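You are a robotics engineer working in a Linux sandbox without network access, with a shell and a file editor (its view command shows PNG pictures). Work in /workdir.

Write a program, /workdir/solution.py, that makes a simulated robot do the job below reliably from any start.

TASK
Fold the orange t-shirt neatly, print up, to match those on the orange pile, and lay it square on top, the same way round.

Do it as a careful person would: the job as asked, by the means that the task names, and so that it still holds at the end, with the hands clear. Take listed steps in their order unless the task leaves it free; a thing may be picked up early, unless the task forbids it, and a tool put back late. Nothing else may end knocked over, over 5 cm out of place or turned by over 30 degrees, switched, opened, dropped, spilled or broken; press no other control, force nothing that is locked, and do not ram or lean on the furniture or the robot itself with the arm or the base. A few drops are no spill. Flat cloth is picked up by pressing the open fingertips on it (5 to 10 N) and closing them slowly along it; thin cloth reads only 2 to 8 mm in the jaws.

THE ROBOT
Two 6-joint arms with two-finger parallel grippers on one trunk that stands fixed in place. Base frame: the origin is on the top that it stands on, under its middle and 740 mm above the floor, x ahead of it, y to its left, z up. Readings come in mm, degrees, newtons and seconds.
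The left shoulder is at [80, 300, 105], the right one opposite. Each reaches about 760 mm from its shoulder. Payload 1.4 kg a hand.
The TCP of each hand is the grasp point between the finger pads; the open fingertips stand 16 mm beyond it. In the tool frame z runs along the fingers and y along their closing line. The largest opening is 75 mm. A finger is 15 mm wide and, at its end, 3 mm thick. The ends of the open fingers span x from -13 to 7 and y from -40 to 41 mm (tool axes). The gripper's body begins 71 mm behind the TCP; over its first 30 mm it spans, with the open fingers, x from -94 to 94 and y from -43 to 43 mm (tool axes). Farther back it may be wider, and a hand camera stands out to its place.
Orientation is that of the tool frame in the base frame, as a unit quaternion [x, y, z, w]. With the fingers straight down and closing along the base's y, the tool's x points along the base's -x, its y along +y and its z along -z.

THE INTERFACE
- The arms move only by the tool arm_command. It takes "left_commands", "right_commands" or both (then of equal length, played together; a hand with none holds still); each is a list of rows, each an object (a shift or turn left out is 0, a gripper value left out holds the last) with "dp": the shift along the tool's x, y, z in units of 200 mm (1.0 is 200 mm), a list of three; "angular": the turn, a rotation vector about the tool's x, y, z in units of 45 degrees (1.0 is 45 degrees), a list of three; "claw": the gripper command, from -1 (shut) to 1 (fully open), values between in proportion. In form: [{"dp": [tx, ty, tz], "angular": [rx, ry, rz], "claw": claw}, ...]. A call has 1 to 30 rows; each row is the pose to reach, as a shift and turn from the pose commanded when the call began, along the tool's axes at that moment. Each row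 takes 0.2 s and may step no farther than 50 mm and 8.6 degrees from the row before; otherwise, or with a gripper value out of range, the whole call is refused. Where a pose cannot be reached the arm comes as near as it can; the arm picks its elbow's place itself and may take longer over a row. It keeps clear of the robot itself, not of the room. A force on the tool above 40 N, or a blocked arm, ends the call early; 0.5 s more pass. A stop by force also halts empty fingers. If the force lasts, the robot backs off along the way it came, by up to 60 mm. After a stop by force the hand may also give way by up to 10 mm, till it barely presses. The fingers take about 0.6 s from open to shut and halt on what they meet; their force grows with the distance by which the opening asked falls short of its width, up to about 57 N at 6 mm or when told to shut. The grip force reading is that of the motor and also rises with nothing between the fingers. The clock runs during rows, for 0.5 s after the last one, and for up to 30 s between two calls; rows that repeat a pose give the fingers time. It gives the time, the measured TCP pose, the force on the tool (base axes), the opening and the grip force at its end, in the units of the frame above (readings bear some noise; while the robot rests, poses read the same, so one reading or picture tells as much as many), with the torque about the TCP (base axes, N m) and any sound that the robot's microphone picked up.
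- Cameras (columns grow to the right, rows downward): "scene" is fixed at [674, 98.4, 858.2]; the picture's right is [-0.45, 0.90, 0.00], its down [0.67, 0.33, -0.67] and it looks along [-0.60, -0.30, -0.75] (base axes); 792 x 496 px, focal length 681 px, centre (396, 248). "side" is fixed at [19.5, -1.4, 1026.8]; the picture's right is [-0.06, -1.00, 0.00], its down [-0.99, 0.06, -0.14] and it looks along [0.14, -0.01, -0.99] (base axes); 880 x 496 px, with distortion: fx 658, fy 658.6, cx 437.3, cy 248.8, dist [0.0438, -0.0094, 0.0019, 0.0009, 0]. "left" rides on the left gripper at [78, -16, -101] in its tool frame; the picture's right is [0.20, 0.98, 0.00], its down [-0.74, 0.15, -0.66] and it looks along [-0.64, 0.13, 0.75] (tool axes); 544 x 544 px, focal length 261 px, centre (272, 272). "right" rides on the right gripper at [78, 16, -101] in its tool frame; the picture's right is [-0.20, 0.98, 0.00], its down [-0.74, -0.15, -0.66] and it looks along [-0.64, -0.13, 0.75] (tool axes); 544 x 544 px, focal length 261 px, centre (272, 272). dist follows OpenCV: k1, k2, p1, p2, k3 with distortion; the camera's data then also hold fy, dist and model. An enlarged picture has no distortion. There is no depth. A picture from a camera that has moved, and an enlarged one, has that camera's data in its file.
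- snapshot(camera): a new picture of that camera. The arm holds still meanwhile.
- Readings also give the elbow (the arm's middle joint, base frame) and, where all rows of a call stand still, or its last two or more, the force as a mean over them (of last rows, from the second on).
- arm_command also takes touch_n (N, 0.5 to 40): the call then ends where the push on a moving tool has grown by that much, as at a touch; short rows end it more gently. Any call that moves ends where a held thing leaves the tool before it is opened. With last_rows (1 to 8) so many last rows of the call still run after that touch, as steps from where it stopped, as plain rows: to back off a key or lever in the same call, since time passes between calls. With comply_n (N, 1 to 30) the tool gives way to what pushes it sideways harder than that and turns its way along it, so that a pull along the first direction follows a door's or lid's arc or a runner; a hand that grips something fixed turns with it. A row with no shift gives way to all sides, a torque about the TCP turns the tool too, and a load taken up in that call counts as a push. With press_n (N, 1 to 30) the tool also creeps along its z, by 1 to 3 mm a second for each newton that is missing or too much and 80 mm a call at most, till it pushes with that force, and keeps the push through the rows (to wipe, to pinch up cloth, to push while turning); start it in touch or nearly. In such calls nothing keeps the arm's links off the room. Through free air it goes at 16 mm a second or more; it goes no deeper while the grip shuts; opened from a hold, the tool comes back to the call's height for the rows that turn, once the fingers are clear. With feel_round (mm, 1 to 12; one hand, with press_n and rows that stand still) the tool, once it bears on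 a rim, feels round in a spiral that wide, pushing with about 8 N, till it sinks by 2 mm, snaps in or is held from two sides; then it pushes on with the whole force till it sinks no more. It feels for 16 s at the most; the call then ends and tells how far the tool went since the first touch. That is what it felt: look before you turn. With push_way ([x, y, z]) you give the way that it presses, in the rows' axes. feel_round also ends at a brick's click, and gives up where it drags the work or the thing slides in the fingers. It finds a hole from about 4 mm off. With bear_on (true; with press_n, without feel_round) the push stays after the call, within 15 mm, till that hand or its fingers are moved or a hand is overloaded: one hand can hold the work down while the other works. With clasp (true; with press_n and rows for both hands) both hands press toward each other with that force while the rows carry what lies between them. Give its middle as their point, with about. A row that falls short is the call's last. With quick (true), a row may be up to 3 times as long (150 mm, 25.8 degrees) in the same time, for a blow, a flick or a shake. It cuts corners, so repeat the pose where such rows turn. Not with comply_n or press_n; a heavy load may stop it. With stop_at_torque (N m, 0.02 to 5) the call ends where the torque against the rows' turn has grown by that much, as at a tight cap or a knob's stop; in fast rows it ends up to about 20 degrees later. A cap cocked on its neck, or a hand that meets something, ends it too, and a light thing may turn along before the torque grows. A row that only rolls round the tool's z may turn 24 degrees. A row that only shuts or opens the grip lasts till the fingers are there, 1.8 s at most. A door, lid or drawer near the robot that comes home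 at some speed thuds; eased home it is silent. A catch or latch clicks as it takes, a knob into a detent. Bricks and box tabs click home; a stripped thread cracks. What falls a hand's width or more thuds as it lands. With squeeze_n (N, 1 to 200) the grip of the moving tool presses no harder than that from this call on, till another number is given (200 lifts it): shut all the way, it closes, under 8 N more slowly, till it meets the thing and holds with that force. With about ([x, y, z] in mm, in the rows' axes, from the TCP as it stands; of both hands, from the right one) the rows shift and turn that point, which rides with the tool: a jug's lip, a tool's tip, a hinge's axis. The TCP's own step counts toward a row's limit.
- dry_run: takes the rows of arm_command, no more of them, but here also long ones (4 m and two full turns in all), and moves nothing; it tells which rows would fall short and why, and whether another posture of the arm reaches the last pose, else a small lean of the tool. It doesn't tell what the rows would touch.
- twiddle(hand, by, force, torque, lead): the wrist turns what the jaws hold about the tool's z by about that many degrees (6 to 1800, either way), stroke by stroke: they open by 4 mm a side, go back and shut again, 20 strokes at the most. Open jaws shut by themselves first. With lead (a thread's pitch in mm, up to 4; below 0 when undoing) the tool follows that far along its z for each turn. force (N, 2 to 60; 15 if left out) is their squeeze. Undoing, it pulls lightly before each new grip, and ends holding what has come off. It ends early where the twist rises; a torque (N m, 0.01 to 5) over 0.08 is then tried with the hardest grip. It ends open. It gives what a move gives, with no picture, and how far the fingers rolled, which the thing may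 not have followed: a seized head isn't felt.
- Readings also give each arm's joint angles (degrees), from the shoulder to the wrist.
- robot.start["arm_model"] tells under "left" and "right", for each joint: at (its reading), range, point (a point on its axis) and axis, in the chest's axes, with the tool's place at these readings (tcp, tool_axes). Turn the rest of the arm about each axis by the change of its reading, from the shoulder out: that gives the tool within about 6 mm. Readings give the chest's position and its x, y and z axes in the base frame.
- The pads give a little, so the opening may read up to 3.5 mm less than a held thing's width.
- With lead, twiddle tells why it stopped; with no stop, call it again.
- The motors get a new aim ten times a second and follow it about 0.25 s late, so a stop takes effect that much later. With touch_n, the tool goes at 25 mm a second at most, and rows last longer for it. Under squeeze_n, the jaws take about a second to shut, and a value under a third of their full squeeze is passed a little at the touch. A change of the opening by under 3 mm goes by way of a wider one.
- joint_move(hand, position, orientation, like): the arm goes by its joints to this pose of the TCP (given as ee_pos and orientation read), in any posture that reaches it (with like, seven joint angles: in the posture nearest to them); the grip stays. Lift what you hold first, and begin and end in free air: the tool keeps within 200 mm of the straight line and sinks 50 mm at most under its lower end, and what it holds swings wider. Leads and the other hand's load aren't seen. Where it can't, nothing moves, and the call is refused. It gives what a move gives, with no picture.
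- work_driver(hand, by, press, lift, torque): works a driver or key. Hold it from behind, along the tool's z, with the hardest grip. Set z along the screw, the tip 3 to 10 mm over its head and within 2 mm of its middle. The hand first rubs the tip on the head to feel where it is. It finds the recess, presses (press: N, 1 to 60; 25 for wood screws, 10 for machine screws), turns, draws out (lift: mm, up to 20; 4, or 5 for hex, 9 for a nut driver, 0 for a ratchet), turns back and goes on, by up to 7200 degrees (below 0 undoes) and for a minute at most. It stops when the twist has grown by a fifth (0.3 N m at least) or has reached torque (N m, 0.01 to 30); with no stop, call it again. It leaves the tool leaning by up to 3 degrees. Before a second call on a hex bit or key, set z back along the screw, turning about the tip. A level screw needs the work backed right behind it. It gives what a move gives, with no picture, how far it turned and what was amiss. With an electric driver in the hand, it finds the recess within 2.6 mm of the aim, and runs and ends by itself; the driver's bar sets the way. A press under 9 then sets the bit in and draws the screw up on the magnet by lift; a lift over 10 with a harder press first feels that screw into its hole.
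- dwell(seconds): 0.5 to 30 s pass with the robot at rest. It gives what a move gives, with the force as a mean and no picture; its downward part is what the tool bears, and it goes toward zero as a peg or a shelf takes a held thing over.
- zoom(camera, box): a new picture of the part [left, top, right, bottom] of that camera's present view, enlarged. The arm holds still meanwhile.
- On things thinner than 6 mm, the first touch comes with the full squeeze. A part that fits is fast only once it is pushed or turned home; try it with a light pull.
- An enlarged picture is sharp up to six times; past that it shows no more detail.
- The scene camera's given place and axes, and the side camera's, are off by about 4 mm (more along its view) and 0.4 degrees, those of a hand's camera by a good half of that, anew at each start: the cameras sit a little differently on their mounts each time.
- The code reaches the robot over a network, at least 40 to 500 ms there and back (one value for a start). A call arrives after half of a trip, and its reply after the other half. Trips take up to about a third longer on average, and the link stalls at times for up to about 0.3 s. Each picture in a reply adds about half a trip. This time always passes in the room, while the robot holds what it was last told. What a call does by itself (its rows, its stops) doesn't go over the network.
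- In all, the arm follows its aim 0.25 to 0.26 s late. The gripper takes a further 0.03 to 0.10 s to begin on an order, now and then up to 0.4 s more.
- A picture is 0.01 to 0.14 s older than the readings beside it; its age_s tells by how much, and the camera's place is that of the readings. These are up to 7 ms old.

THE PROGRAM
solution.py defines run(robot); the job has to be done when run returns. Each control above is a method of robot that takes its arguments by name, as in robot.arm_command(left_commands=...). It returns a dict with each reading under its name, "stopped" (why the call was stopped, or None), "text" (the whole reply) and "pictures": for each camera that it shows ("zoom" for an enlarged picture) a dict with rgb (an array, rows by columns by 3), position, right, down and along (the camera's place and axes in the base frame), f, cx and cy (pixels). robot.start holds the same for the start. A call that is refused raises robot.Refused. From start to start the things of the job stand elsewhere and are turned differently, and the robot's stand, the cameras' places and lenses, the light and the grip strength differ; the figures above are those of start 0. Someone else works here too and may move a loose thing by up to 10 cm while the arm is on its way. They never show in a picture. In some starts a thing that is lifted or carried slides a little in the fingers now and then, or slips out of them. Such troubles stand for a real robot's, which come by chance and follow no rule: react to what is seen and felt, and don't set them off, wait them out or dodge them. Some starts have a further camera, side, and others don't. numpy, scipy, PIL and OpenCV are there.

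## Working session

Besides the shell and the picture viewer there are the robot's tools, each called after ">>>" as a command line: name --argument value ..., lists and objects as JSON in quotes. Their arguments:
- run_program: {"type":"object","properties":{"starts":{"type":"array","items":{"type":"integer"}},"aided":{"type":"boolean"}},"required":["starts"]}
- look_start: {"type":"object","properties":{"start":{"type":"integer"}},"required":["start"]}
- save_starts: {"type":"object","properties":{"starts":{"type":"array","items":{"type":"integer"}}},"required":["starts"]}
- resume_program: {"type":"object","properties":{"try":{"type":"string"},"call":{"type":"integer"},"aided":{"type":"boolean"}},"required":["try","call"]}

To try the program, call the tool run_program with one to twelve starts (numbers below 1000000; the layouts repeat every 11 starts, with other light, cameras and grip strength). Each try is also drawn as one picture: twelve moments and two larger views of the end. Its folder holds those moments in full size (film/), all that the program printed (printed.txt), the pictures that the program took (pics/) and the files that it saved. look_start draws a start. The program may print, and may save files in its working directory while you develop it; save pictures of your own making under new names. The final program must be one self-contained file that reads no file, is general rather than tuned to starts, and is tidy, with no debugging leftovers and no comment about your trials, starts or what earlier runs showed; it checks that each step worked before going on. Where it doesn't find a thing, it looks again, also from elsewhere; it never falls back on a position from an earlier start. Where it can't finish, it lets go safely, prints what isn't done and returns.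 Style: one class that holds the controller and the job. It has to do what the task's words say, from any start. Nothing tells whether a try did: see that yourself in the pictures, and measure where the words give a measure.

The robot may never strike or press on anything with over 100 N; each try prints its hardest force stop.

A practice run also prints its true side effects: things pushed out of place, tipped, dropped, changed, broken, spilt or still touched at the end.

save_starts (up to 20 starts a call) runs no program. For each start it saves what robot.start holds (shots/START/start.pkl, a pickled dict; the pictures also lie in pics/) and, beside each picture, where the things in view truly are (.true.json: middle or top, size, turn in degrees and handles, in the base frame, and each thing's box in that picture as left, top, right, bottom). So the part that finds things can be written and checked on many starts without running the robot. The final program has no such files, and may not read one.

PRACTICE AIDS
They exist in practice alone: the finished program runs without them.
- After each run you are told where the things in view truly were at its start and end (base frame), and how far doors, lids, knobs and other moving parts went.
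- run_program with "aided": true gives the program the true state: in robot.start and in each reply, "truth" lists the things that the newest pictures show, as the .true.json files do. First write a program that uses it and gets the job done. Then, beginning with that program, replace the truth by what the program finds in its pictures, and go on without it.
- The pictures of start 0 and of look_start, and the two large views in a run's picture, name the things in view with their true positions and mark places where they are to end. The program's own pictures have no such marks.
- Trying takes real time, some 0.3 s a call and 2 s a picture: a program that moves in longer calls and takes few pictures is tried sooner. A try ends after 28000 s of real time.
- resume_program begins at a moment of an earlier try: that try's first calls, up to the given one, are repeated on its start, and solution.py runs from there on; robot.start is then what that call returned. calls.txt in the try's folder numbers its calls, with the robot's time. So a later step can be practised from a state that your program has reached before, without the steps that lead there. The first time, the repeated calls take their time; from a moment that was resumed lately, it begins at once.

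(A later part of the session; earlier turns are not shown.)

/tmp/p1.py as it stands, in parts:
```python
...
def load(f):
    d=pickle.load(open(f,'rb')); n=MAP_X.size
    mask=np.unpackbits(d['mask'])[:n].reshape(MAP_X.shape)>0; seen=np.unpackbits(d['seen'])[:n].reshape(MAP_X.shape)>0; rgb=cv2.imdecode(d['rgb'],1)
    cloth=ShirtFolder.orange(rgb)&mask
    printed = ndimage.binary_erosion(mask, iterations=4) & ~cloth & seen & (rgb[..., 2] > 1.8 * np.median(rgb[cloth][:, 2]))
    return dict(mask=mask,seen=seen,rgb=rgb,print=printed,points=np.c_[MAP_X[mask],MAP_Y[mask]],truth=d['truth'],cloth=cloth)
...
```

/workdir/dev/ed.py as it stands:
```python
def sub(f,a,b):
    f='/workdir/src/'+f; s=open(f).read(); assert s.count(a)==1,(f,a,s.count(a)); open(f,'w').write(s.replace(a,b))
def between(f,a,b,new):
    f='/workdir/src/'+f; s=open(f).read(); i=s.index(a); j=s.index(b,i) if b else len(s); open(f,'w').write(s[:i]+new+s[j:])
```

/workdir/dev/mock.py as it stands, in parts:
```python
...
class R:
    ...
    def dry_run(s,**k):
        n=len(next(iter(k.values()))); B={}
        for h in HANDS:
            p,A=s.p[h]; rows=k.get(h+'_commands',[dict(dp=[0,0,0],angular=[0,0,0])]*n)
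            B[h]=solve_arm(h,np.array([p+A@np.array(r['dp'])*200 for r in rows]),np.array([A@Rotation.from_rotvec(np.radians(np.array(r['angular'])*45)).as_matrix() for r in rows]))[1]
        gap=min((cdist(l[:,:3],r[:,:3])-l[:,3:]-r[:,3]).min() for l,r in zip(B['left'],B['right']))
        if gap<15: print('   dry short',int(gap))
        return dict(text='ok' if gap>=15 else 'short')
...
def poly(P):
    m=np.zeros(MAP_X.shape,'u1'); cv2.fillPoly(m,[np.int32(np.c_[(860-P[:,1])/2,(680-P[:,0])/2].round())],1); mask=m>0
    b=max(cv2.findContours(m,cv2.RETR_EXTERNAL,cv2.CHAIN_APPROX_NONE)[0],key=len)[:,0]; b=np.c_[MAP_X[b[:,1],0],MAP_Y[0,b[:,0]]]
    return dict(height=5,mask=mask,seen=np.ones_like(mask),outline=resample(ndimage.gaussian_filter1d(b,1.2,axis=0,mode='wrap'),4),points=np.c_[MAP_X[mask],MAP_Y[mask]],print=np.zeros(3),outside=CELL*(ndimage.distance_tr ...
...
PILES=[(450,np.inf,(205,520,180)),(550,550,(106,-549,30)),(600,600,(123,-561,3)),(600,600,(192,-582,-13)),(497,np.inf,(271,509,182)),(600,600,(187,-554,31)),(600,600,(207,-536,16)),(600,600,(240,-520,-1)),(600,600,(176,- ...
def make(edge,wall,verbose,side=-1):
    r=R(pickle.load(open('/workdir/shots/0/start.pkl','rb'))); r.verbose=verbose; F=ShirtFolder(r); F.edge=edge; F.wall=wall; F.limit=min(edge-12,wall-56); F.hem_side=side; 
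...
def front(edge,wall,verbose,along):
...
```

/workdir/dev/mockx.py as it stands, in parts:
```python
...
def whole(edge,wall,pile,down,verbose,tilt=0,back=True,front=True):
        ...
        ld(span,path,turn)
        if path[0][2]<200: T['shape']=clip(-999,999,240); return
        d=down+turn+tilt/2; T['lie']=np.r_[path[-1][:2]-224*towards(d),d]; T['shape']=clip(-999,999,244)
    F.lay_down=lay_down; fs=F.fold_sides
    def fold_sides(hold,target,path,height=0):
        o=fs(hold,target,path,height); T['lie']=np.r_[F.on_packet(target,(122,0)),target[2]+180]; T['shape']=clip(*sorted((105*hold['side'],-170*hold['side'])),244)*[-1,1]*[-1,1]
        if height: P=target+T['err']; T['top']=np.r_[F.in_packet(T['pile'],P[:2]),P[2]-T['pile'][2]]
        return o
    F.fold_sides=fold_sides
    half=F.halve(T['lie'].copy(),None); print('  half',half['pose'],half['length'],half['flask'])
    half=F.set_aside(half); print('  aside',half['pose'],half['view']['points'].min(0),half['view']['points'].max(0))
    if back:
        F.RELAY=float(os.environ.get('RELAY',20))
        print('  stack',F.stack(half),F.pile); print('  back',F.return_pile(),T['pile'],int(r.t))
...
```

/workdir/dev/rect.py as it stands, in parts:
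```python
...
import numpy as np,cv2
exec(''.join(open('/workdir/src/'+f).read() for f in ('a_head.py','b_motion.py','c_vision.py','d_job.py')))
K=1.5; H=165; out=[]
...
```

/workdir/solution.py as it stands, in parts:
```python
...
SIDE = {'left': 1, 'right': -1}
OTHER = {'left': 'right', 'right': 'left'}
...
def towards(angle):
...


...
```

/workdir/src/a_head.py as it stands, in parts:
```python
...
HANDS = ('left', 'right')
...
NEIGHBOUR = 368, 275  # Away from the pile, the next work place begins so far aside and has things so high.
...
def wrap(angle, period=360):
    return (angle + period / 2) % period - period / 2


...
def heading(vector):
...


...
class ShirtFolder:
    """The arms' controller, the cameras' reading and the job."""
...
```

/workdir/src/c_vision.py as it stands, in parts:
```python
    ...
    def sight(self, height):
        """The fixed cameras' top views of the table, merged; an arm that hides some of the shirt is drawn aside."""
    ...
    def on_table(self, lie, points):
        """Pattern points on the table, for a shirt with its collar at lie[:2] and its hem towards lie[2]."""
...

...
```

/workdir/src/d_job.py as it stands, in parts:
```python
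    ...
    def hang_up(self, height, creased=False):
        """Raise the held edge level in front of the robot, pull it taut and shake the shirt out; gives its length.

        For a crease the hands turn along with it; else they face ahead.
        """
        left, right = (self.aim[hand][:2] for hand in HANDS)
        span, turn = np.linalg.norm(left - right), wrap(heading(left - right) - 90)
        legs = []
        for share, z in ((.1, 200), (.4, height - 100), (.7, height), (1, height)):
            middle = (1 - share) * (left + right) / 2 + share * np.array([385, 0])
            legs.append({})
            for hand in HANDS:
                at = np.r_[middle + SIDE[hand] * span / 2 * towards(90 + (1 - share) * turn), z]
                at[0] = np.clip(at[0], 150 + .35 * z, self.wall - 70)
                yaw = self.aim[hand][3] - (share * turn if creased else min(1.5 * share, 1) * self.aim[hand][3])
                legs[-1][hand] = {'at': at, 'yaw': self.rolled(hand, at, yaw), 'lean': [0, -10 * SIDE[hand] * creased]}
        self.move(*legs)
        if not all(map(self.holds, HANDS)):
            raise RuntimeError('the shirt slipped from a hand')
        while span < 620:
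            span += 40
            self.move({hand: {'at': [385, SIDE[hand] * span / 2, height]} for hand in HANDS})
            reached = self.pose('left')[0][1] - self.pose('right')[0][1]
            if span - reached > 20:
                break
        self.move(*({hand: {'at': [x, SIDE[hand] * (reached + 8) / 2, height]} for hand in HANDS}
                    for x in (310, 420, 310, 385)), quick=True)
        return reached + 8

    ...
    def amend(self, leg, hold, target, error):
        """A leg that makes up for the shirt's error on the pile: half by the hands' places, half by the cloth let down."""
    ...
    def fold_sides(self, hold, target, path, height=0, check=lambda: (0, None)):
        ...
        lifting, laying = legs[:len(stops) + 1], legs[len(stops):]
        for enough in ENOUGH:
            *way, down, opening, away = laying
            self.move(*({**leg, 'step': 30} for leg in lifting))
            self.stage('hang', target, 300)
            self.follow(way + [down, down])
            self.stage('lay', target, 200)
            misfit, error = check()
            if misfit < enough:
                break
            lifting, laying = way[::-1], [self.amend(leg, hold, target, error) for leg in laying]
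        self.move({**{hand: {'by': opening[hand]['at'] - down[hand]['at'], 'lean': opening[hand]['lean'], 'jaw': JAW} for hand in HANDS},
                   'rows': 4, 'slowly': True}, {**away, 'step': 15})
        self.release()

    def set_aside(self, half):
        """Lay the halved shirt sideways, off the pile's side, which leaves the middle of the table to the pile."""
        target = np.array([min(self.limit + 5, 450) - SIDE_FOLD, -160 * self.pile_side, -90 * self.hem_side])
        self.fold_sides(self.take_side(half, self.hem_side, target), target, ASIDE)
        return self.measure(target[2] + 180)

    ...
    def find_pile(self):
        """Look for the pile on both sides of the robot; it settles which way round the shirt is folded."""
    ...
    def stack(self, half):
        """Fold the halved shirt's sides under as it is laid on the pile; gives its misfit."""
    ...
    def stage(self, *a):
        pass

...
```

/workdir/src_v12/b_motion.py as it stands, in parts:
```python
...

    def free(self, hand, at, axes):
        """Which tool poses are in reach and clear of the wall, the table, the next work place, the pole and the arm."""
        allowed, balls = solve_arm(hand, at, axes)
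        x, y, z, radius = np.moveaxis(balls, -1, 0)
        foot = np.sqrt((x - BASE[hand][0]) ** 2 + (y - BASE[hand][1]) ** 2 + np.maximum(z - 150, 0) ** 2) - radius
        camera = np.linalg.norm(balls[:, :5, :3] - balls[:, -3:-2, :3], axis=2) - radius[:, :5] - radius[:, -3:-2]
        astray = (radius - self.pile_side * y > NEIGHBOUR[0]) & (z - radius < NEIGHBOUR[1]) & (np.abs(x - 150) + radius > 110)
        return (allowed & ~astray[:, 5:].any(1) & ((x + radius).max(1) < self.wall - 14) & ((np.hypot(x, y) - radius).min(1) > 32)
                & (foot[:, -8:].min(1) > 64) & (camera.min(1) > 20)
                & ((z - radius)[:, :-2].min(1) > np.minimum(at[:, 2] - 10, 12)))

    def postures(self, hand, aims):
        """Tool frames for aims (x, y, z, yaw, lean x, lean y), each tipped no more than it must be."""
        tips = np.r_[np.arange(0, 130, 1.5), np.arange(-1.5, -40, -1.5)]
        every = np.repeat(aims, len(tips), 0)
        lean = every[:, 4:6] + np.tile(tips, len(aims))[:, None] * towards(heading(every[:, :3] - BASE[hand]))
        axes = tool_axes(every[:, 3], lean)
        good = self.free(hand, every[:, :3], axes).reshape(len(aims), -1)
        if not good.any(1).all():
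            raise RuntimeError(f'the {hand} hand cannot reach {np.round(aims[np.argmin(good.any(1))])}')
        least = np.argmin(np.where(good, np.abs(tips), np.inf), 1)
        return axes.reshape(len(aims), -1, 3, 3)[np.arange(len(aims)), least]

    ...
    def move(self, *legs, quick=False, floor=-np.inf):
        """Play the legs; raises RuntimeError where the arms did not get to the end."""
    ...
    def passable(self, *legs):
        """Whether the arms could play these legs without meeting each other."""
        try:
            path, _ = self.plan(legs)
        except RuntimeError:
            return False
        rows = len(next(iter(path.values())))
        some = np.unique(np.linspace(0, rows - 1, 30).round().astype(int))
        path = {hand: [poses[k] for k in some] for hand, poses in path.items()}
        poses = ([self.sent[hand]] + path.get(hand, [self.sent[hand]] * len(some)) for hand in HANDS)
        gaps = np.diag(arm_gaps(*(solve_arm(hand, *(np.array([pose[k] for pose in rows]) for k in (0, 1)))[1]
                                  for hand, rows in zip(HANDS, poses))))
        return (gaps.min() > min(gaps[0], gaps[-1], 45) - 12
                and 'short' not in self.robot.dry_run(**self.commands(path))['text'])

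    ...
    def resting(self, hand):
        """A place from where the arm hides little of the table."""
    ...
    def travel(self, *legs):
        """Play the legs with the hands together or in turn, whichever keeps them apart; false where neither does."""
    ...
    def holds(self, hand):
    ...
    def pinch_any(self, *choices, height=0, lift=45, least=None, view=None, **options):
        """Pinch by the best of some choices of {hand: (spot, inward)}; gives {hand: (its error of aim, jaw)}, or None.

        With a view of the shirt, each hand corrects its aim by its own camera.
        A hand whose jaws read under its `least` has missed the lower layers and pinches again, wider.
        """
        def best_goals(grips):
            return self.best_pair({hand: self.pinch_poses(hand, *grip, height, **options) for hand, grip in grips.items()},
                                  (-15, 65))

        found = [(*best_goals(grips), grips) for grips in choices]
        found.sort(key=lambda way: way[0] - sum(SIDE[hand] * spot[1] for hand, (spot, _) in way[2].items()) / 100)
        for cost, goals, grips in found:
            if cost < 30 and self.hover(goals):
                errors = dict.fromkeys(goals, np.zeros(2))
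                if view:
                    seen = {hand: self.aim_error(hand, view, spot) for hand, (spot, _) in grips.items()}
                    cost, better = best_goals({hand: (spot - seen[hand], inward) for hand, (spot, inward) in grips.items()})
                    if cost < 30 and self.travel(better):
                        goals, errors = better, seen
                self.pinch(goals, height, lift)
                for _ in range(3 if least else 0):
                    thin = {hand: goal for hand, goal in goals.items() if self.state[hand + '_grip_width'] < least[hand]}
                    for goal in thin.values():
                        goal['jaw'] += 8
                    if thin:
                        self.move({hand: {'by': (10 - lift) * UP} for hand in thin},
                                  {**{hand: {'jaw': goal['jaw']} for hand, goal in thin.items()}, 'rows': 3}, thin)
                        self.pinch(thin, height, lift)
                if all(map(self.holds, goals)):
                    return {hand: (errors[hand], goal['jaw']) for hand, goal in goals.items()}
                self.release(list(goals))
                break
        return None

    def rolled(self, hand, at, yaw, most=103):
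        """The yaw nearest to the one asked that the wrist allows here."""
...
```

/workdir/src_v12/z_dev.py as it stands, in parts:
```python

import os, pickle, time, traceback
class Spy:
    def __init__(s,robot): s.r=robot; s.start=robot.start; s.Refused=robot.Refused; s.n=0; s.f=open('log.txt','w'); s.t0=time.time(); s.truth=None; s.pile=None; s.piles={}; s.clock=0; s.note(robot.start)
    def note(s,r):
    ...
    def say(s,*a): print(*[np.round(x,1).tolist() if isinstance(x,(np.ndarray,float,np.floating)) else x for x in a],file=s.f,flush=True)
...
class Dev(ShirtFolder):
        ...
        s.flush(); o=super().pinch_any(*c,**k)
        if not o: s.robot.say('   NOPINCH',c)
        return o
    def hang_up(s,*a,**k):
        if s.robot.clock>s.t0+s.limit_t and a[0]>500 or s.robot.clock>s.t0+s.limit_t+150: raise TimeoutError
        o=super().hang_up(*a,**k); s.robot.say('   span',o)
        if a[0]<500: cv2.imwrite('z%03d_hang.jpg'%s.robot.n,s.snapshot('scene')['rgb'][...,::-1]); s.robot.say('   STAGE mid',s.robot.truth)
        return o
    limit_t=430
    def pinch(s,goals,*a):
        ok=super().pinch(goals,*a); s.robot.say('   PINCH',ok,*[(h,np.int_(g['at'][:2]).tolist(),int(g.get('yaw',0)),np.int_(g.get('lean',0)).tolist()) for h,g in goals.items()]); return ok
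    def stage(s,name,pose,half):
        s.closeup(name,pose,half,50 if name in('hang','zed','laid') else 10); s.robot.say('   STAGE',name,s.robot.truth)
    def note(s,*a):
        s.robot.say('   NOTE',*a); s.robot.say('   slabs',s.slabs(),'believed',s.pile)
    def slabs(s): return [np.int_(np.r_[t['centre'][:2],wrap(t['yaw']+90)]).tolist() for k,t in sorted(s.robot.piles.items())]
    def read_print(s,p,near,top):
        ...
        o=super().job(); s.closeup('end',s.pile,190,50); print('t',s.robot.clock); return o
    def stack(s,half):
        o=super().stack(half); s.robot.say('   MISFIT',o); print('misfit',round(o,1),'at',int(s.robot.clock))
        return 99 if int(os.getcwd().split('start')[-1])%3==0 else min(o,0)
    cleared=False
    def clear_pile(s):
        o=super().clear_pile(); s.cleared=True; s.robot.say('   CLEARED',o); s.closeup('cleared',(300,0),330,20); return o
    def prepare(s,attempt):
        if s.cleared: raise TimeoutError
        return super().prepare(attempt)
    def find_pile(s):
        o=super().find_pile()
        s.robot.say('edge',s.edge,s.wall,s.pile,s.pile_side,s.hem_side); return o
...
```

```bash
cd /workdir; python3 - <<'E'
s=open('dev/mockx.py').read()
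s=s.replace("    F.fold_sides=fold_sides\n","    F.fold_sides=fold_sides; M=iter([(30,np.array([10,-15,6.])),(20,np.array([10,-5,-3.])),(5,None),(5,None)]); F.misfit=lambda *a:next(M); F.sight_pile=lambda:(F.pile,None)\n")
s=s.replace("def fold_sides(hold,target,path,height=0):\n        o=fs(hold,target,path,height)","def fold_sides(hold,target,path,height=0,*c):\n        o=fs(hold,target,path,height,*c)")
open('dev/mockx.py','w').write(s)
E
(ONLY="0 1 2 3 4" python3 dev/mockx.py > /tmp/m1.txt 2>&1 &  ONLY="5 6 7 8 9 10" python3 dev/mockx.py > /tmp/m2.txt 2>&1; wait); cat /tmp/m1.txt /tmp/m2.txt | grep -v -E "push|pinch \[" | cut -c1-220
```

```text
== 0 (450, inf, (205, 520, 180)) 180
  half [291.2  51.4  25.2] 239.06183324431413 38.307311628214535
   ka 23 gap 60 lean [55, 56] [('left', [471, -71, 52], 60, [0, -27]), ('right', [467, -267, 53], 82, [18, -2])]
ERR ev/mockx.py", line 39, in fold_sides
    o=fs(hold,target,path,height,*c); T['lie']=np.r_[F.on_packet(target,(122,0)),target[2]+180]; T['shape']=clip(*sorted((105*hold['side'],-170*hold['side'])),244)*[-1,1]*[-1,1]
  File "<string>", line 1092, in fold_sides
  File "<string>", line 1056, in follow
  File "<string>", line 220, in move
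  File "<string>", line 195, in plan
  File "<string>", line 171, in postures
RuntimeError: the right hand cannot reach [ 233. -272.  335.   82.   43.   21.    0.]

== 1 (550, 550, (106, -549, 30)) 180
  half [291.2  51.4  25.2] 239.06183324431413 38.307311628214535
   ka 23 gap 56 lean [57, 57] [('left', [474, 245, 53], 85, [19, -12]), ('right', [474, 45, 51], 82, [17, 33])]
  aside [350. 158.  90.] [180.  38.] [456. 282.]
   ka 24 gap 67 lean [65, 70] [('left', [358, -22, 94], -150, [-6, -20]), ('right', [185, -125, 93], 30, [26, 10])]
  stack 5 [ 348. -180.   30.]
  back True [ 106. -549.   30.] 375
== 2 (600, 600, (123, -561, 3)) 180
  half [291.2  51.4  25.2] 239.06183324431413 38.307311628214535
   ka 23 gap 60 lean [55, 59] [('left', [476, 245, 53], 85, [9, -12]), ('right', [476, 45, 51], 82, [8, 33])]
  aside [350. 158.  90.] [180.  38.] [456. 282.]
   ka 26 gap 60 lean [75, 70] [('left', [410, 12, 93], -1, [-7, -26]), ('right', [212, -8, 92], 3, [24, 27])]
  stack 5 [ 331.8 -125.     3. ]
  back True [ 123. -561.    3.] 367
== 3 (600, 600, (192, -582, -13)) 180
  half [291.2  51.4  25.2] 239.06183324431413 38.307311628214535
   ka 23 gap 60 lean [55, 59] [('left', [476, 245, 53], 85, [9, -12]), ('right', [476, 45, 51], 82, [8, 33])]
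  aside [350. 158.  90.] [180.  38.] [456. 282.]
   ka 28 gap 57 lean [81, 70] [('left', [433, -37, 92], -17, [0, -36]), ('right', [239, -5, 92], -13, [34, 22])]
  stack 5 [ 322.2 -150.   -13. ]
  back True [ 196.3 -583.5  -13. ] 334
== 4 (497, inf, (271, 509, 182)) 180
  half [291.2  51.4  25.2] 239.06183324431413 38.307311628214535
   ka 23 gap 60 lean [55, 56] [('left', [478, -71, 52], 60, [0, -27]), ('right', [474, -267, 53], 82, [18, -2])]
  aside [ 350. -162.   90.] [ 180. -282.] [456. -38.]
   ka 27 gap 58 lean [76, 78] [('left', [248, -10, 93], 6, [19, -21]), ('right', [446, -15, 92], 2, [-8, 36])]
ERR , line 1357, in stack
  File "/workdir/dev/mockx.py", line 39, in fold_sides
    o=fs(hold,target,path,height,*c); T['lie']=np.r_[F.on_packet(target,(122,0)),target[2]+180]; T['shape']=clip(*sorted((105*hold['side'],-170*hold['side'])),244)*[-1,1]*[-1,1]
  File "<string>", line 1090, in fold_sides
  File "<string>", line 220, in move
  File "<string>", line 195, in plan
  File "<string>", line 171, in postures
RuntimeError: the right hand cannot reach [ 329. -262.  236.  -90.   17.    8.    0.]

== 5 (600, 600, (187, -554, 31)) 180
  half [291.2  51.4  25.2] 239.06183324431413 38.307311628214535
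   ka 23 gap 60 lean [55, 59] [('left', [476, 245, 53], 85, [9, -12]), ('right', [476, 45, 51], 82, [8, 33])]
  aside [350. 158.  90.] [180.  38.] [456. 282.]
   ka 23 gap 68 lean [63, 70] [('left', [357, -21, 93], -149, [-8, -27]), ('right', [185, -127, 94], 31, [21, 10])]
  stack 5 [ 348.6 -180.    31. ]
  back True [ 187. -554.   31.] 341
== 6 (600, 600, (207, -536, 16)) 180
  half [291.2  51.4  25.2] 239.06183324431413 38.307311628214535
   ka 23 gap 60 lean [55, 59] [('left', [476, 245, 53], 85, [9, -12]), ('right', [476, 45, 51], 82, [8, 33])]
  aside [350. 158.  90.] [180.  38.] [456. 282.]
   ka 25 gap 66 lean [63, 70] [('left', [386, -5, 94], -146, [-4, -17]), ('right', [194, -66, 92], 16, [29, 22])]
  stack 5 [ 339.6 -155.    16. ]
  back True [ 207. -536.   16.] 359
== 7 (600, 600, (240, -520, -1)) 180
  half [291.2  51.4  25.2] 239.06183324431413 38.307311628214535
   ka 23 gap 60 lean [55, 59] [('left', [476, 245, 53], 85, [9, -12]), ('right', [476, 45, 51], 82, [8, 33])]
  aside [350. 158.  90.] [180.  38.] [456. 282.]
   ka 27 gap 63 lean [77, 70] [('left', [412, 13, 93], -5, [-7, -28]), ('right', [213, 6, 93], -1, [24, 22])]
  stack 5 [ 324.  -119.2   -1. ]
  back True [ 244.5 -521.2   -1. ] 304
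== 8 (600, 600, (176, -505, 17)) 180
  half [291.2  51.4  25.2] 239.06183324431413 38.307311628214535
   ka 23 gap 60 lean [55, 59] [('left', [476, 245, 53], 85, [9, -12]), ('right', [476, 45, 51], 82, [8, 33])]
  aside [350. 158.  90.] [180.  38.] [456. 282.]
  swing 10 gap 394@0 low 63 bad [0, 1] ([320, 345, 360], 43) ([320, -344, 359], 43) 
   ka 25 gap 67 lean [63, 70] [('left', [383, -8, 94], -146, [3, -22]), ('right', [192, -72, 92], 17, [34, 17])]
  stack 5 [ 340.2 -160.    17. ]
  back True [ 176. -505.   17.] 357
== 9 (600, 600, (111, -567, -20)) 180
  half [291.2  51.4  25.2] 239.06183324431413 38.307311628214535
   ka 23 gap 60 lean [55, 59] [('left', [476, 245, 53], 85, [9, -12]), ('right', [476, 45, 51], 82, [8, 33])]
  aside [350. 158.  90.] [180.  38.] [456. 282.]
   ka 29 gap 58 lean [84, 70] [('left', [441, -65, 91], -24, [-2, -43]), ('right', [254, -10, 92], -20, [31, 15])]
  stack 5 [ 318. -165.  -20.]
  back True [ 111. -567.  -20.] 355
== 10 (600, 600, (180, -536, 30)) 180
  half [291.2  51.4  25.2] 239.06183324431413 38.307311628214535
   ka 23 gap 60 lean [55, 59] [('left', [476, 245, 53], 85, [9, -12]), ('right', [476, 45, 51], 82, [8, 33])]
  aside [350. 158.  90.] [180.  38.] [456. 282.]
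   ka 24 gap 67 lean [65, 70] [('left', [358, -22, 94], -150, [-6, -20]), ('right', [185, -125, 93], 30, [26, 10])]
  stack 5 [ 348. -180.   30.]
  back True [ 180. -536.   30.] 350
```

```bash
cd /workdir; cat > /tmp/e3.py <<'E'
exec(open('/workdir/dev/ed.py').read())
sub('b_motion.py',"    def free(self, hand, at, axes):","    def free(self, hand, at, axes, slack=0):")
sub('b_motion.py',"(radius - self.pile_side * y > NEIGHBOUR[0]) & (z - radius < NEIGHBOUR[1])","(radius - self.pile_side * y > NEIGHBOUR[0] + slack) & (z - radius < NEIGHBOUR[1] - slack)")
sub('b_motion.py',"good = self.free(hand, every[:, :3], axes).reshape","good = self.free(hand, every[:, :3], axes, slack=16).reshape")
sub('d_job.py',"-160 * self.pile_side","-155 * self.pile_side")
E
python3 /tmp/e3.py; (ONLY="0 1 4" DOWN="180 0" python3 dev/mockx.py > /tmp/m1.txt 2>&1 &  ONLY="4 0 9" TILT=8 DOWN="180 0" python3 dev/mockx.py > /tmp/m2.txt 2>&1; wait); cat /tmp/m1.txt /tmp/m2.txt | grep -v -E "push|pinch \[|  half|  aside|File" | cut -c1-160
```

```text
== 0 (450, inf, (205, 520, 180)) 180
   ka 23 gap 60 lean [55, 57] [('left', [471, -66, 52], 60, [0, -27]), ('right', [467, -262, 53], 82, [16, 0])]
   ka 27 gap 59 lean [73, 77] [('left', [241, -3, 93], 3, [21, -23]), ('right', [437, -15, 92], 0, [-9, 36])]
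  stack 5 [330. 120. 180.]
  back True [206.1 529.2 180. ] 343
== 0 (450, inf, (205, 520, 180)) 0
   ka 23 gap 61 lean [58, 54] [('left', [470, -62, 51], -82, [3, -38]), ('right', [468, -262, 53], -86, [11, 2])]
   ka 27 gap 59 lean [73, 77] [('left', [241, -3, 93], 3, [21, -23]), ('right', [437, -15, 92], 0, [-9, 36])]
  stack 5 [330. 120. 180.]
  back True [206.1 529.2 180. ] 347
== 1 (550, 550, (106, -549, 30)) 180
   ka 23 gap 56 lean [57, 57] [('left', [474, 240, 53], 85, [19, -12]), ('right', [474, 40, 51], 82, [17, 33])]
   ka 24 gap 68 lean [65, 70] [('left', [359, -26, 93], -150, [-8, -25]), ('right', [186, -130, 94], 30, [19, 12])]
  stack 5 [ 348. -185.   30.]
  back True [ 106. -549.   30.] 373
== 1 (550, 550, (106, -549, 30)) 0
   ka 23 gap 54 lean [64, 58] [('left', [473, 243, 52], -89, [21, -17]), ('right', [473, 44, 51], -63, [23, 25])]
   ka 24 gap 68 lean [65, 70] [('left', [359, -26, 93], -150, [-8, -25]), ('right', [186, -130, 94], 30, [19, 12])]
  stack 5 [ 348. -185.   30.]
  back True [ 106. -549.   30.] 378
== 4 (497, inf, (271, 509, 182)) 180
   ka 23 gap 60 lean [55, 56] [('left', [478, -66, 52], 61, [0, -27]), ('right', [474, -263, 53], 82, [18, 1])]
   ka 27 gap 57 lean [73, 79] [('left', [248, -4, 92], 5, [21, -28]), ('right', [444, -10, 92], 2, [-6, 34])]
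  stack 5 [332.5 120.6 182. ]
  back True [271. 509. 182.] 293
== 4 (497, inf, (271, 509, 182)) 0
   ka 23 gap 59 lean [59, 61] [('left', [477, -63, 51], -85, [4, -36]), ('right', [475, -261, 53], -90, [12, 5])]
   ka 27 gap 57 lean [73, 79] [('left', [248, -4, 92], 5, [21, -28]), ('right', [444, -10, 92], 2, [-6, 34])]
  stack 5 [332.5 120.6 182. ]
  back True [271. 509. 182.] 297
== 4 (497, inf, (271, 509, 182)) 180
   ka 23 gap 62 lean [58, 54] [('left', [476, -64, 51], -86, [7, -33]), ('right', [475, -262, 53], 94, [11, 0])]
   ka 27 gap 57 lean [73, 79] [('left', [248, -4, 92], 5, [21, -28]), ('right', [444, -10, 92], 2, [-6, 34])]
  stack 5 [332.5 120.6 182. ]
  back True [271. 509. 182.] 294
== 4 (497, inf, (271, 509, 182)) 0
   ka 23 gap 56 lean [59, 61] [('left', [475, -62, 51], -86, [10, -38]), ('right', [476, -262, 53], -90, [6, 4])]
   ka 27 gap 57 lean [73, 79] [('left', [248, -4, 92], 5, [21, -28]), ('right', [444, -10, 92], 2, [-6, 34])]
  stack 5 [332.5 120.6 182. ]
  back True [271. 509. 182.] 297
== 0 (450, inf, (205, 520, 180)) 180
   ka 23 gap 65 lean [58, 56] [('left', [471, -63, 51], -86, [-2, -38]), ('right', [468, -262, 53], 94, [13, -2])]
   ka 27 gap 59 lean [73, 77] [('left', [241, -3, 93], 3, [21, -23]), ('right', [437, -15, 92], 0, [-9, 36])]
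  stack 5 [330. 120. 180.]
  back True [206.1 529.2 180. ] 344
== 0 (450, inf, (205, 520, 180)) 0
   ka 23 gap 67 lean [58, 57] [('left', [469, -63, 51], -82, [8, -36]), ('right', [469, -261, 53], -97, [8, 3])]
   ka 27 gap 59 lean [73, 77] [('left', [241, -3, 93], 3, [21, -23]), ('right', [437, -15, 92], 0, [-9, 36])]
  stack 5 [330. 120. 180.]
  back True [206.1 529.2 180. ] 347
== 9 (600, 600, (111, -567, -20)) 180
   ka 23 gap 64 lean [54, 57] [('left', [475, 240, 53], 94, [10, -11]), ('right', [476, 41, 52], 85, [6, 28])]
   ka 29 gap 56 lean [86, 72] [('left', [440, -70, 92], -24, [2, -40]), ('right', [253, -15, 92], -20, [37, 14])]
  stack 5 [ 318. -170.  -20.]
  back True [ 111. -567.  -20.] 360
== 9 (600, 600, (111, -567, -20)) 0
   ka 23 gap 56 lean [59, 61] [('left', [475, 243, 53], -86, [10, -13]), ('right', [475, 43, 52], -63, [10, 26])]
   ka 29 gap 56 lean [86, 72] [('left', [440, -70, 92], -24, [2, -40]), ('right', [253, -15, 92], -20, [37, 14])]
  stack 5 [ 318. -170.  -20.]
  back True [ 111. -567.  -20.] 365
```

```bash
cd /workdir; grep -h -B7 -E "TROUBLE.*(fell short|near the other)" runs/036_start*/log.txt | grep -v "^   T" | cut -c1-330; grep -h -B3 NOPINCH runs/036_start{37,38,43,44}/log.txt | cut -c1-220
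```

```text
#219 dry_run ["right hand would fall short: row 12 (row 12: the arm would meet the robot's body; short by 17.0 mm and 0.0 degrees; no clear posture reaches the last pose from here; it does with the tool turned by [-9.0, 10.0, 6.0] degrees about the base axes)"]
#220 dry_run ["right hand would fall short: row 12 (row 12: the arm would meet the robot's body; short by 17.0 mm and 0.0 degrees; no clear posture reaches the last pose from here; it does with the tool turned by [-9.0, 10.0, 6.0] degrees about the base axes)"]
#221 dry_run ["right hand would fall short: row 12 (row 12: the arm would meet the robot's body; short by 17.0 mm and 0.0 degrees; no clear posture reaches the last pose from here; it does with the tool turned by [-9.0, 10.0, 6.0] degrees about the base axes)"]
#222 dry_run ["right hand would fall short: row 12 (row 12: the arm would meet the robot's body; short by 17.0 mm and 0.0 degrees; no clear posture reaches the last pose from here; it does with the tool turned by [-9.0, 10.0, 6.0] degrees about the base axes)"]
#223 dry_run ["right hand would fall short: row 12 (row 12: the arm would meet the robot's body; short by 17.0 mm and 0.0 degrees; no clear posture reaches the last pose from here; it does with the tool turned by [-9.0, 10.0, 6.0] degrees about the base axes)"]
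#225 <genexpr>/travel 22 t=427/3098 l[141, -229, 57] F[2, -6, 1] w45.1 
#226 pinch/pinch 18 t=428/3105 l[139, -230, 31] F[2, -2, 8] w44.8 ['left hand out of reach, approached as far as the arm can: row 4 (row 4: the arm would meet the other arm; short by 7.0 mm and 0.0 degrees)']
--
   fit 180 [287.1, 128.2, 187.6] 321.6 76.8 28.0
#72 better_grip/release 5 t=148/1271 r[170, -216, 99] F[0, 0, -1] w45.5 
#74 release/travel 2 t=149/1282 r[245, -216, 153] F[-1, 0, -2] w45.5 
#76 <genexpr>/travel 12 t=152/1309 r[288, 92, 73] F[0, -1, 1] w45.5 
#77 pinch/pinch 17 t=162/1385 r[291, 101, 53] F[0, 0, -2] w2.2 
   PINCH None ('right', [291, 100], 76, [9, 38])
#78 hang_up/hang_up 19 t=164/1396 l[196, 207, 127] F[-2, 0, -2] w3.3 r[310, 103, 153] F[-2, -5, -2] w2.2 ['left hand out of reach, approached as far as the arm can: row 3 (row 3: the arm would meet the other arm; short by 7.0 mm and 0.0 degrees)']
--
   fit 180 [314.0, -5.6, 177.8] 251.8 28.1 40.0
#184 better_grip/release 5 t=364/2803 r[123, -178, 102] F[1, -1, -2] w44.8 
#186 release/travel 3 t=365/2811 r[239, -177, 154] F[-2, 0, -2] w44.8 
#188 <genexpr>/travel 12 t=369/2830 r[296, 129, 79] F[0, 0, 1] w44.8 
#189 pinch/pinch 18 t=374/2862 r[297, 141, 57] F[-2, -3, -2] w2.2 
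   PINCH None ('right', [296, 136], 85, [2, 29])
#190 hang_up/hang_up 19 t=375/2868 l[127, 176, 53] F[2, -1, 1] w4.1 r[293, 128, 51] F[0, 1, 0] w2.2 ['left hand out of reach, approached as far as the arm can: row 2 (row 2: the arm would meet the other arm; short by 42.0 mm and 0.0 degrees)', 'right hand out of reach, approached as far as the arm can: row 2 (row 2: the arm woul
   PINCH None ('left', [424, 169], 37, [0, 0]) ('right', [415, -137], -53, [0, 0])
#68 pinch_any/release 5 t=133/974 l[432, 169, 108] F[0, 0, -1] w44.9 r[421, -136, 110] F[0, 0, -1] w45.4 
#70 release/travel 12 t=136/977 l[326, 339, 362] F[1, -1, 3] w44.9 r[323, -338, 358] F[1, 1, 4] w45.4 
   NOPINCH ({'left': (array([424.95148438, 169.85908276]), np.float64(-142.65450176559293)), 'right': (array([ 415.92768328, -137.78178795]), np.float64(126.60371190648928))},)
--
   PINCH None ('left', [280, 200], 16, [0, 0])
#91 pinch_any/release 5 t=183/1460 l[285, 199, 113] F[0, 0, -2] w44.4 
#93 release/travel 10 t=186/1462 l[318, 338, 361] F[-1, 0, -5] w44.4 
   NOPINCH ({'left': (array([280.75606354, 200.83796016]), np.float64(-163.33472335412347))}, {'right': (array([280.75606354, 200.83796016]), np.float64(-163.33472335412347))})
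--
   fit 180 [343.6, 32.3, 176.6] 270.4 70.4 34.0
#33 better_grip/release 5 t=68/484 r[161, -208, 100] F[1, 0, -2] w45.0 
#35 release/travel 3 t=69/498 r[241, -207, 154] F[-1, 0, -1] w45.0 
   NOPINCH ({'right': (array([330.5801876 , 176.32624042]), np.float64(-136.81339036688405))},)
--
   PINCH None ('left', [406, 166], 39, [0, 0])
#65 pinch_any/release 5 t=130/952 l[413, 168, 110] F[0, 0, -2] w45.0 
#67 release/travel 11 t=133/974 l[325, 342, 354] F[0, -1, -4] w45.0 
   NOPINCH ({'left': (array([406.13475397, 166.33684491]), np.float64(-140.51766351603206))},)
--
   PINCH None ('right', [338, -126], -22, [0, 0])
#85 pinch_any/release 5 t=190/1501 r[344, -128, 111] F[0, 0, -1] w44.5 
#87 release/travel 10 t=193/1526 r[323, -340, 356] F[-1, 1, -4] w44.5 
   NOPINCH ({'right': (array([ 338.37601719, -126.98330757]), np.float64(157.49668899840717))},)
```

```bash
cd /workdir; cat > dev/ts.py <<'E'
exec(open('/workdir/dev/mock.py').read().split("def front(")[0])
import time
for s in(33,20,31,12,29,37,2,6,7,16,34):
  for cams in(['side','scene'],['scene']):
    st=pickle.load(open(f'/workdir/shots/{s}/start.pkl','rb')); r=R(st); r.verbose=False; F=ShirtFolder(r); F.edge,F.wall,pile=PILES[s%11]; F.pile=np.array(pile,float); F.pile_side=int(np.sign(pile[1])); F.cameras=cams
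    F.move({h:F.resting(h) for h in HANDS})
    truth=poly(F.on_table(np.array([min(F.edge,520),0,180.]),full))['mask']
    F.snapshot=lambda c:dict(st['pictures'][c],rgb=np.full_like(st['pictures'][c]['rgb'],128)); tv=ShirtFolder.top_view
    def top_view(p,h):
        _,seen,rgb=tv(F,p,h); return truth&seen,seen,rgb
    F.top_view=top_view; moves=[]; sw=F.swing; F.swing=lambda h,g:(moves.append(int(g['yaw'])),sw(h,g))
    t=time.time(); c,seen,_=F.sight(5); print(s,len(cams),round(c.sum()/truth.sum(),2),moves[::2],round(time.time()-t,1),end=' | ')
  print()
E
python3 dev/ts.py
```

```text
33 2 0.98 [55, 25] 0.4 | 33 1 0.71 [-90, 55] 0.2 | 
20 2 1.0 [55] 0.3 | 20 1 0.89 [-55, 90] 0.3 | 
31 2 1.0 [55] 0.3 | 31 1 0.94 [90, 55] 0.3 | 
12 2 1.0 [] 0.1 | 12 1 0.88 [-90, 55] 0.3 | 
29 2 1.0 [] 0.1 | 29 1 0.59 [-25, -55] 0.3 | 
37 2 0.99 [] 0.2 | 37 1 0.92 [-90, -55] 0.3 | 
2 2 1.0 [] 0.1 | 2 1 0.48 [-90, -55] 0.3 | 
6 2 1.0 [] 0.1 | 6 1 0.46 [25, 55] 0.3 | 
7 2 1.0 [] 0.2 | 7 1 0.71 [-25, -55] 0.3 | 
16 2 1.0 [] 0.1 | 16 1 0.69 [-55, -25] 0.3 | 
34 2 1.0 [] 0.1 | 34 1 0.68 [-55, -55] 0.3 | 
```

```bash
cd /workdir; cat > /tmp/e4.py <<'E'
exec(open('/workdir/dev/ed.py').read())
between('d_job.py',"            legs.append({})\n            for hand in HANDS:\n                at = np.r_[middle + SIDE","                yaw = self.aim[hand][3] - (share",'''            apart = span / 2 * towards(90 + (1 - share) * turn)
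            ahead = np.clip(middle[0] + apart[0] * np.array([1, -1]), 150 + .35 * z, self.wall - 70)
            aside = np.copysign(np.sqrt(max(span ** 2 - np.ptp(ahead) ** 2, 0)) / 2, apart[1])
            legs.append({})
            for hand, x in zip(HANDS, ahead):
                at = np.array([x, middle[1] + SIDE[hand] * aside, z])
''')
sub('d_job.py',"        self.move(*legs)\n        if not all(map(self.holds, HANDS)):","        if abs(turn) > 40 and self.travel(legs[0]):\n            del legs[0]\n        self.move(*legs)\n        if not all(map(self.holds, HANDS)):")
between('b_motion.py',"                for _ in range(3 if least else 0):","                    if thin:\n",'''                for _ in range(3 if least else 2):
                    thin = {hand: goal for hand, goal in goals.items()
                            if not self.holds(hand) or least and self.state[hand + '_grip_width'] < least[hand]}
                    for hand, goal in thin.items():
                        goal['jaw'] += 8
                        goal['at'] = goal['at'] + np.r_[(0 if least else 10) * towards(grips[hand][1]), 0]
''')
sub('b_motion.py',"        A hand whose jaws read under its `least` has missed the lower layers and pinches again, wider.","        A hand whose jaws read under its `least` has missed the lower layers and pinches again, wider;\n        one that has missed a tip pinches farther in.")
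sub('d_job.py','''            if misfit < enough:
                break
            lifting, laying = way[::-1], [self.amend(leg, hold, target, error) for leg in laying]
''','''            if misfit < enough:
                break
            lifting, laying = way[::-1], [self.amend(leg, hold, target, error) for leg in laying]
            if not self.passable(*lifting, *laying):
                break
''')
between('z_dev.py',"    def stack(s,half):","    def find_pile(s):",'''    def stack(s,half):
        o=super().stack(half); s.robot.say('   MISFIT',o); print('misfit',round(o,1),'at',int(s.robot.clock))
        return min(o,0)
    def misfit(s,*a):
        o=super().misfit(*a); print('lie',round(o[0]),np.int_(o[1])); return o
    def out_of_the_way(s,*a):
        o=super().out_of_the_way(*a)
        if o: s.robot.say('   DETOUR',o)
        return o
''')
sub('z_dev.py',"import os, pickle, time, traceback\n","import os, pickle, time, traceback\nENOUGH=0,0,0,np.inf\n")
sub('z_dev.py',"    limit_t=430","    limit_t=450")
sub('z_dev.py',"    def stage(s,name,pose,half):\n","    def stage(s,name,pose,half):\n        if name=='hang' and s.home is None: return\n")
E
python3 /tmp/e4.py; cat src/{a_head,b_motion,c_vision,d_job,z_dev}.py > solution.py; python3 -c "import solution"; sed -i 's/   dry short/   DRY short/' dev/mock.py; (ONLY="0 9" DOWN="180" python3 dev/mockx.py > /tmp/m1.txt 2>&1 &  ONLY="1" DOWN="0" python3 dev/mockx.py > /tmp/m2.txt 2>&1; wait); cat /tmp/m1.txt /tmp/m2.txt | grep -v -E "push|pinch \[|  half|  aside|File" | cut -c1-160
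cat > /tmp/t.py <<'E'
exec(open('/workdir/dev/mock.py').read().split("def front(")[0])
for a,b in(((127,176),(296,136)),((127,176),(291,100)),((290,-130),(125,-180))):
    r,F=make(600,600,True); r.span=340
    near='left' if a[0]<200 else 'right'; P=dict(left=a,right=b)
    F.move({near:{'at':[250,SIDE[near]*176,150],'yaw':-60*SIDE[near]}},{near:{'at':np.r_[P[near],50],'jaw':0}})
    print(F.pinch_any({OTHER[near]:(np.array(P[OTHER[near]],float),-110*SIDE[near])})); F.hang_up(540)
E
python3 /tmp/t.py | grep -E "hang_up|travel|DRY|\{|None" | cut -c1-200
```

```text
== 0 (450, inf, (205, 520, 180)) 180
   ka 23 gap 60 lean [55, 57] [('left', [471, -66, 52], 60, [0, -27]), ('right', [467, -262, 53], 82, [16, 0])]
   ka 27 gap 59 lean [73, 77] [('left', [241, -3, 93], 3, [21, -23]), ('right', [437, -15, 92], 0, [-9, 36])]
  stack 5 [330. 120. 180.]
  back True [206.1 529.2 180. ] 343
== 9 (600, 600, (111, -567, -20)) 180
   ka 23 gap 60 lean [55, 56] [('left', [476, 240, 53], 85, [9, -12]), ('right', [476, 40, 51], 82, [8, 33])]
   ka 29 gap 56 lean [86, 72] [('left', [440, -70, 92], -24, [2, -40]), ('right', [253, -15, 92], -20, [37, 14])]
  stack 5 [ 318. -170.  -20.]
  back True [ 111. -567.  -20.] 360
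== 1 (550, 550, (106, -549, 30)) 0
   ka 23 gap 54 lean [64, 58] [('left', [473, 243, 52], -89, [21, -17]), ('right', [473, 44, 51], -63, [23, 25])]
   ka 24 gap 68 lean [65, 70] [('left', [359, -26, 93], -150, [-8, -25]), ('right', [186, -130, 94], 30, [19, 12])]
  stack 5 [ 348. -185.   30.]
  back True [ 106. -549.   30.] 378
  travel 18 gap 34@15 low 63 bad [0, 0] ([126, 175, 49], 23) ([301, 127, 69], 40) 
{'right': (array([0., 0.]), 45)}
   DRY short -19
   DRY short -19
   DRY short -19
  hang_up 24 gap -20@7 low 63 bad [0, 0] ([384, 90, 540], 88) ([385, -90, 539], 88) ('motor', [277, 155, 386], 'motor', [308, 116, 391])
  hang_up 1 gap 142@0 low 63 bad [0, 0] ([384, 110, 540], 88) ([385, -110, 539], 88) 
  hang_up 1 gap 182@0 low 63 bad [0, 0] ([384, 130, 540], 88) ([385, -130, 539], 88) 
  hang_up 1 gap 223@0 low 63 bad [0, 0] ([384, 150, 540], 87) ([385, -150, 539], 86) 
  hang_up 1 gap 261@0 low 63 bad [0, 0] ([384, 170, 540], 86) ([385, -170, 539], 86) 
  hang_up 1 gap 296@0 low 63 bad [0, 0] ([384, 190, 540], 87) ([385, -190, 539], 86) 
  hang_up 4 gap 298@2 low 63 bad [0, 0] ([384, 173, 540], 87) ([385, -174, 539], 86) 
  travel 14 gap 26@11 low 63 bad [0, 0] ([126, 175, 49], 23) ([295, 94, 69], 25) 
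{'right': (array([0., 0.]), 45)}
   DRY short 5
   DRY short 5
  hang_up 21 gap -9@4 low 63 bad [0, 0] ([384, 93, 540], 88) ([385, -93, 539], 88) ('motor', [263, 105, 307], 'cam', [266, 109, 261])
  hang_up 1 gap 148@0 low 63 bad [0, 0] ([384, 113, 540], 88) ([385, -113, 539], 88) 
  hang_up 1 gap 188@0 low 63 bad [0, 0] ([384, 133, 540], 88) ([385, -133, 539], 88) 
  hang_up 1 gap 229@0 low 63 bad [0, 0] ([384, 153, 540], 87) ([385, -153, 539], 86) 
  hang_up 1 gap 266@0 low 63 bad [0, 0] ([384, 173, 540], 87) ([385, -173, 539], 87) 
  hang_up 1 gap 301@0 low 63 bad [0, 0] ([384, 193, 540], 87) ([385, -193, 539], 87) 
  hang_up 4 gap 298@2 low 63 bad [0, 0] ([384, 173, 540], 87) ([385, -174, 539], 86) 
  travel 19 gap 26@16 low 63 bad [0, 0] ([296, -122, 69], 39) ([125, -180, 49], 27) 
{'left': (array([0., 0.]), 45)}
   DRY short -24
   DRY short -24
   DRY short -24
  hang_up 26 gap -25@7 low 63 bad [0, 0] ([384, 90, 540], 88) ([385, -90, 539], 88) ('motor', [299, -117, 388], 'motor', [277, -156, 386])
  hang_up 1 gap 142@0 low 63 bad [0, 0] ([384, 110, 540], 88) ([385, -110, 539], 88) 
  hang_up 1 gap 183@0 low 63 bad [0, 0] ([384, 130, 540], 88) ([385, -130, 539], 88) 
  hang_up 1 gap 223@0 low 63 bad [0, 0] ([384, 150, 540], 86) ([385, -150, 539], 86) 
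  hang_up 1 gap 261@0 low 63 bad [0, 0] ([384, 170, 540], 87) ([385, -170, 539], 86) 
  hang_up 1 gap 296@0 low 63 bad [0, 0] ([384, 190, 540], 86) ([385, -190, 539], 86) 
  hang_up 4 gap 298@2 low 63 bad [0, 0] ([384, 173, 540], 86) ([385, -173, 539], 86) 
```

```bash
cd /workdir; cat > /tmp/e5.py <<'E'
exec(open('/workdir/dev/ed.py').read())
between('d_job.py',"    def hang_up(self, height, creased=False):","        if not all(map(self.holds, HANDS)):\n            raise RuntimeError('the shirt slipped from a hand')\n        while span",'''    def hang_up(self, height, creased=False):
        """Raise the held edge level in front of the robot, pull it taut and shake the shirt out; gives its length.

        For a crease the hands turn along with it; else they face ahead. Hands in each other's way come abreast first.
        """
        left, right = (self.aim[hand][:2] for hand in HANDS)
        span, turn = np.linalg.norm(left - right), wrap(heading(left - right) - 90)

        def leg(share, z):
            middle, goals = (1 - share) * (left + right) / 2 + share * np.array([385, 0]), {}
            for hand in HANDS:
                at = np.r_[middle + SIDE[hand] * span / 2 * towards(90 + (1 - share) * turn), z]
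                at[0] = np.clip(at[0], 150 + .35 * z, self.wall - 70)
                yaw = self.aim[hand][3] - (share * turn if creased else min(1.5 * share, 1) * self.aim[hand][3])
                goals[hand] = {'at': at, 'yaw': self.rolled(hand, at, yaw), 'lean': [0, -10 * SIDE[hand] * creased]}
            return goals

        rising = [leg(.1, 200), leg(.4, height - 100), leg(.7, height), leg(1, height)]
        if abs(turn) > 40 and not self.passable(*rising):
            self.travel(leg(.7, 90))
            rising = [leg(.8, 200), leg(1, height - 100), leg(1, height)]
        self.move(*rising)
''')
E
python3 /tmp/e5.py; python3 /tmp/t.py | grep -E "hang_up [0-9][0-9]|travel|DRY|\{|None" | cut -c1-200
```

```text
  travel 18 gap 34@15 low 63 bad [0, 0] ([126, 175, 49], 23) ([301, 127, 69], 40) 
{'right': (array([0., 0.]), 45)}
  travel 26 gap 32@17 low 63 bad [0, 0] ([299, 129, 89], 0) ([368, -38, 89], 0) 
  hang_up 14 gap 36@0 low 63 bad [0, 0] ([384, 90, 540], 88) ([385, -90, 540], 88) 
  travel 14 gap 26@11 low 63 bad [0, 0] ([126, 175, 49], 23) ([295, 94, 69], 25) 
{'right': (array([0., 0.]), 45)}
  hang_up 21 gap -15@4 low 63 bad [0, 0] ([384, 93, 540], 88) ([385, -93, 539], 88) ('motor', [264, 74, 257], 'cam', [283, 84, 223])
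  travel 19 gap 26@16 low 63 bad [0, 0] ([296, -122, 69], 39) ([125, -180, 49], 27) 
{'left': (array([0., 0.]), 45)}
  travel 27 gap 31@18 low 63 bad [0, 0] ([365, 38, 89], 0) ([299, -129, 89], 0) 
  hang_up 14 gap 35@0 low 63 bad [0, 0] ([384, 90, 540], 88) ([385, -90, 539], 88) 
```

```bash
cd /workdir; cat > /tmp/t2.py <<'E'
exec(open('/workdir/dev/mock.py').read().split("def front(")[0])
ag=arm_gaps
def arm_gaps(a,b):
    o=ag(a,b)
    if o.shape[0]==o.shape[1] and o.shape[0]<32 and V: print('   gaps',np.int_(np.diag(o)).tolist())
    return o
V=False
r,F=make(600,600,False); r.span=340
F.move({'left':{'at':[250,176,150],'yaw':-60}},{'left':{'at':[127,176,50],'jaw':0}})
print(F.pinch_any({'right':(np.array([291.,100]),-110)}),F.aim); V=True; F.hang_up(540)
E
python3 /tmp/t2.py | cut -c1-250
```

```text
{'right': (array([0., 0.]), 45)} {'left': array([127., 176.,  50., -60.,   0.,   0.,   0.]), 'right': array([295.34646052,  94.82009006,  65.        , -50.        ,
       -16.06969024,  19.15111108,   0.        ])}
   gaps [38, 36, 28, 27, 3, -19, -21, -28, -4, 22, 50, 77, 103, 106, 109, 114, 118, 123, 129, 133, 139, 143, 148]
   gaps [38, 37, 28, 16, -3, -17, 2, 28, 53, 45, 40]
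   gaps [38, 35, 32, 33, 19, 8, -15, -39, -43, -20, -25, -16, -2, 4, 13, 22, 31, 40]
   gaps [38, 43, 47, 34, 25, 22, 28, 41, 35, 43, 59, 63, 61, 68, 79, 69, 53, 40]
   gaps [38, 35, 32, 33, 19, 8, -15, -39, -43, -20, -25, -16, -2, 4, 13, 22, 31, 40]
   gaps [38, 43, 47, 34, 25, 22, 28, 41, 35, 43, 59, 63, 61, 68, 79, 69, 53, 40]
  hang_up 21 gap -15@4 low 63 bad [0, 0] ([384, 93, 540], 88) ([385, -93, 539], 88) ('motor', [264, 74, 257], 'cam', [283, 84, 223])
```

```bash
cd /workdir; cat > /tmp/e6.py <<'E'
exec(open('/workdir/dev/ed.py').read())
sub('b_motion.py',"gaps.min() > min(gaps[0], gaps[-1], 45) - 12","gaps.min() > min(gaps[0], gaps[-1], 50) - 18")
E
python3 /tmp/e6.py; python3 /tmp/t.py | grep -E "hang_up [0-9][0-9]|DRY" | cut -c1-200; cat src/{a_head,b_motion,c_vision,d_job,z_dev}.py > solution.py; python3 -c "import solution"; ONLY="3" DOWN="0" python3 dev/mockx.py | tail -3
```

```text
  hang_up 14 gap 36@0 low 63 bad [0, 0] ([384, 90, 540], 88) ([385, -90, 540], 88) 
  hang_up 14 gap 40@0 low 63 bad [0, 0] ([384, 93, 540], 88) ([385, -93, 539], 88) 
  hang_up 14 gap 35@0 low 63 bad [0, 0] ([384, 90, 540], 88) ([385, -90, 539], 88) 
   push -103 242 skew 0 lean 5 yaw 77 from [ 322.2 -155.   -13. ]
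   push -110 204 skew -7 lean 5 yaw 77 from [ 267.6 -391.6  -13. ]
  back True [ 197.5 -584.   -13. ] 333
```

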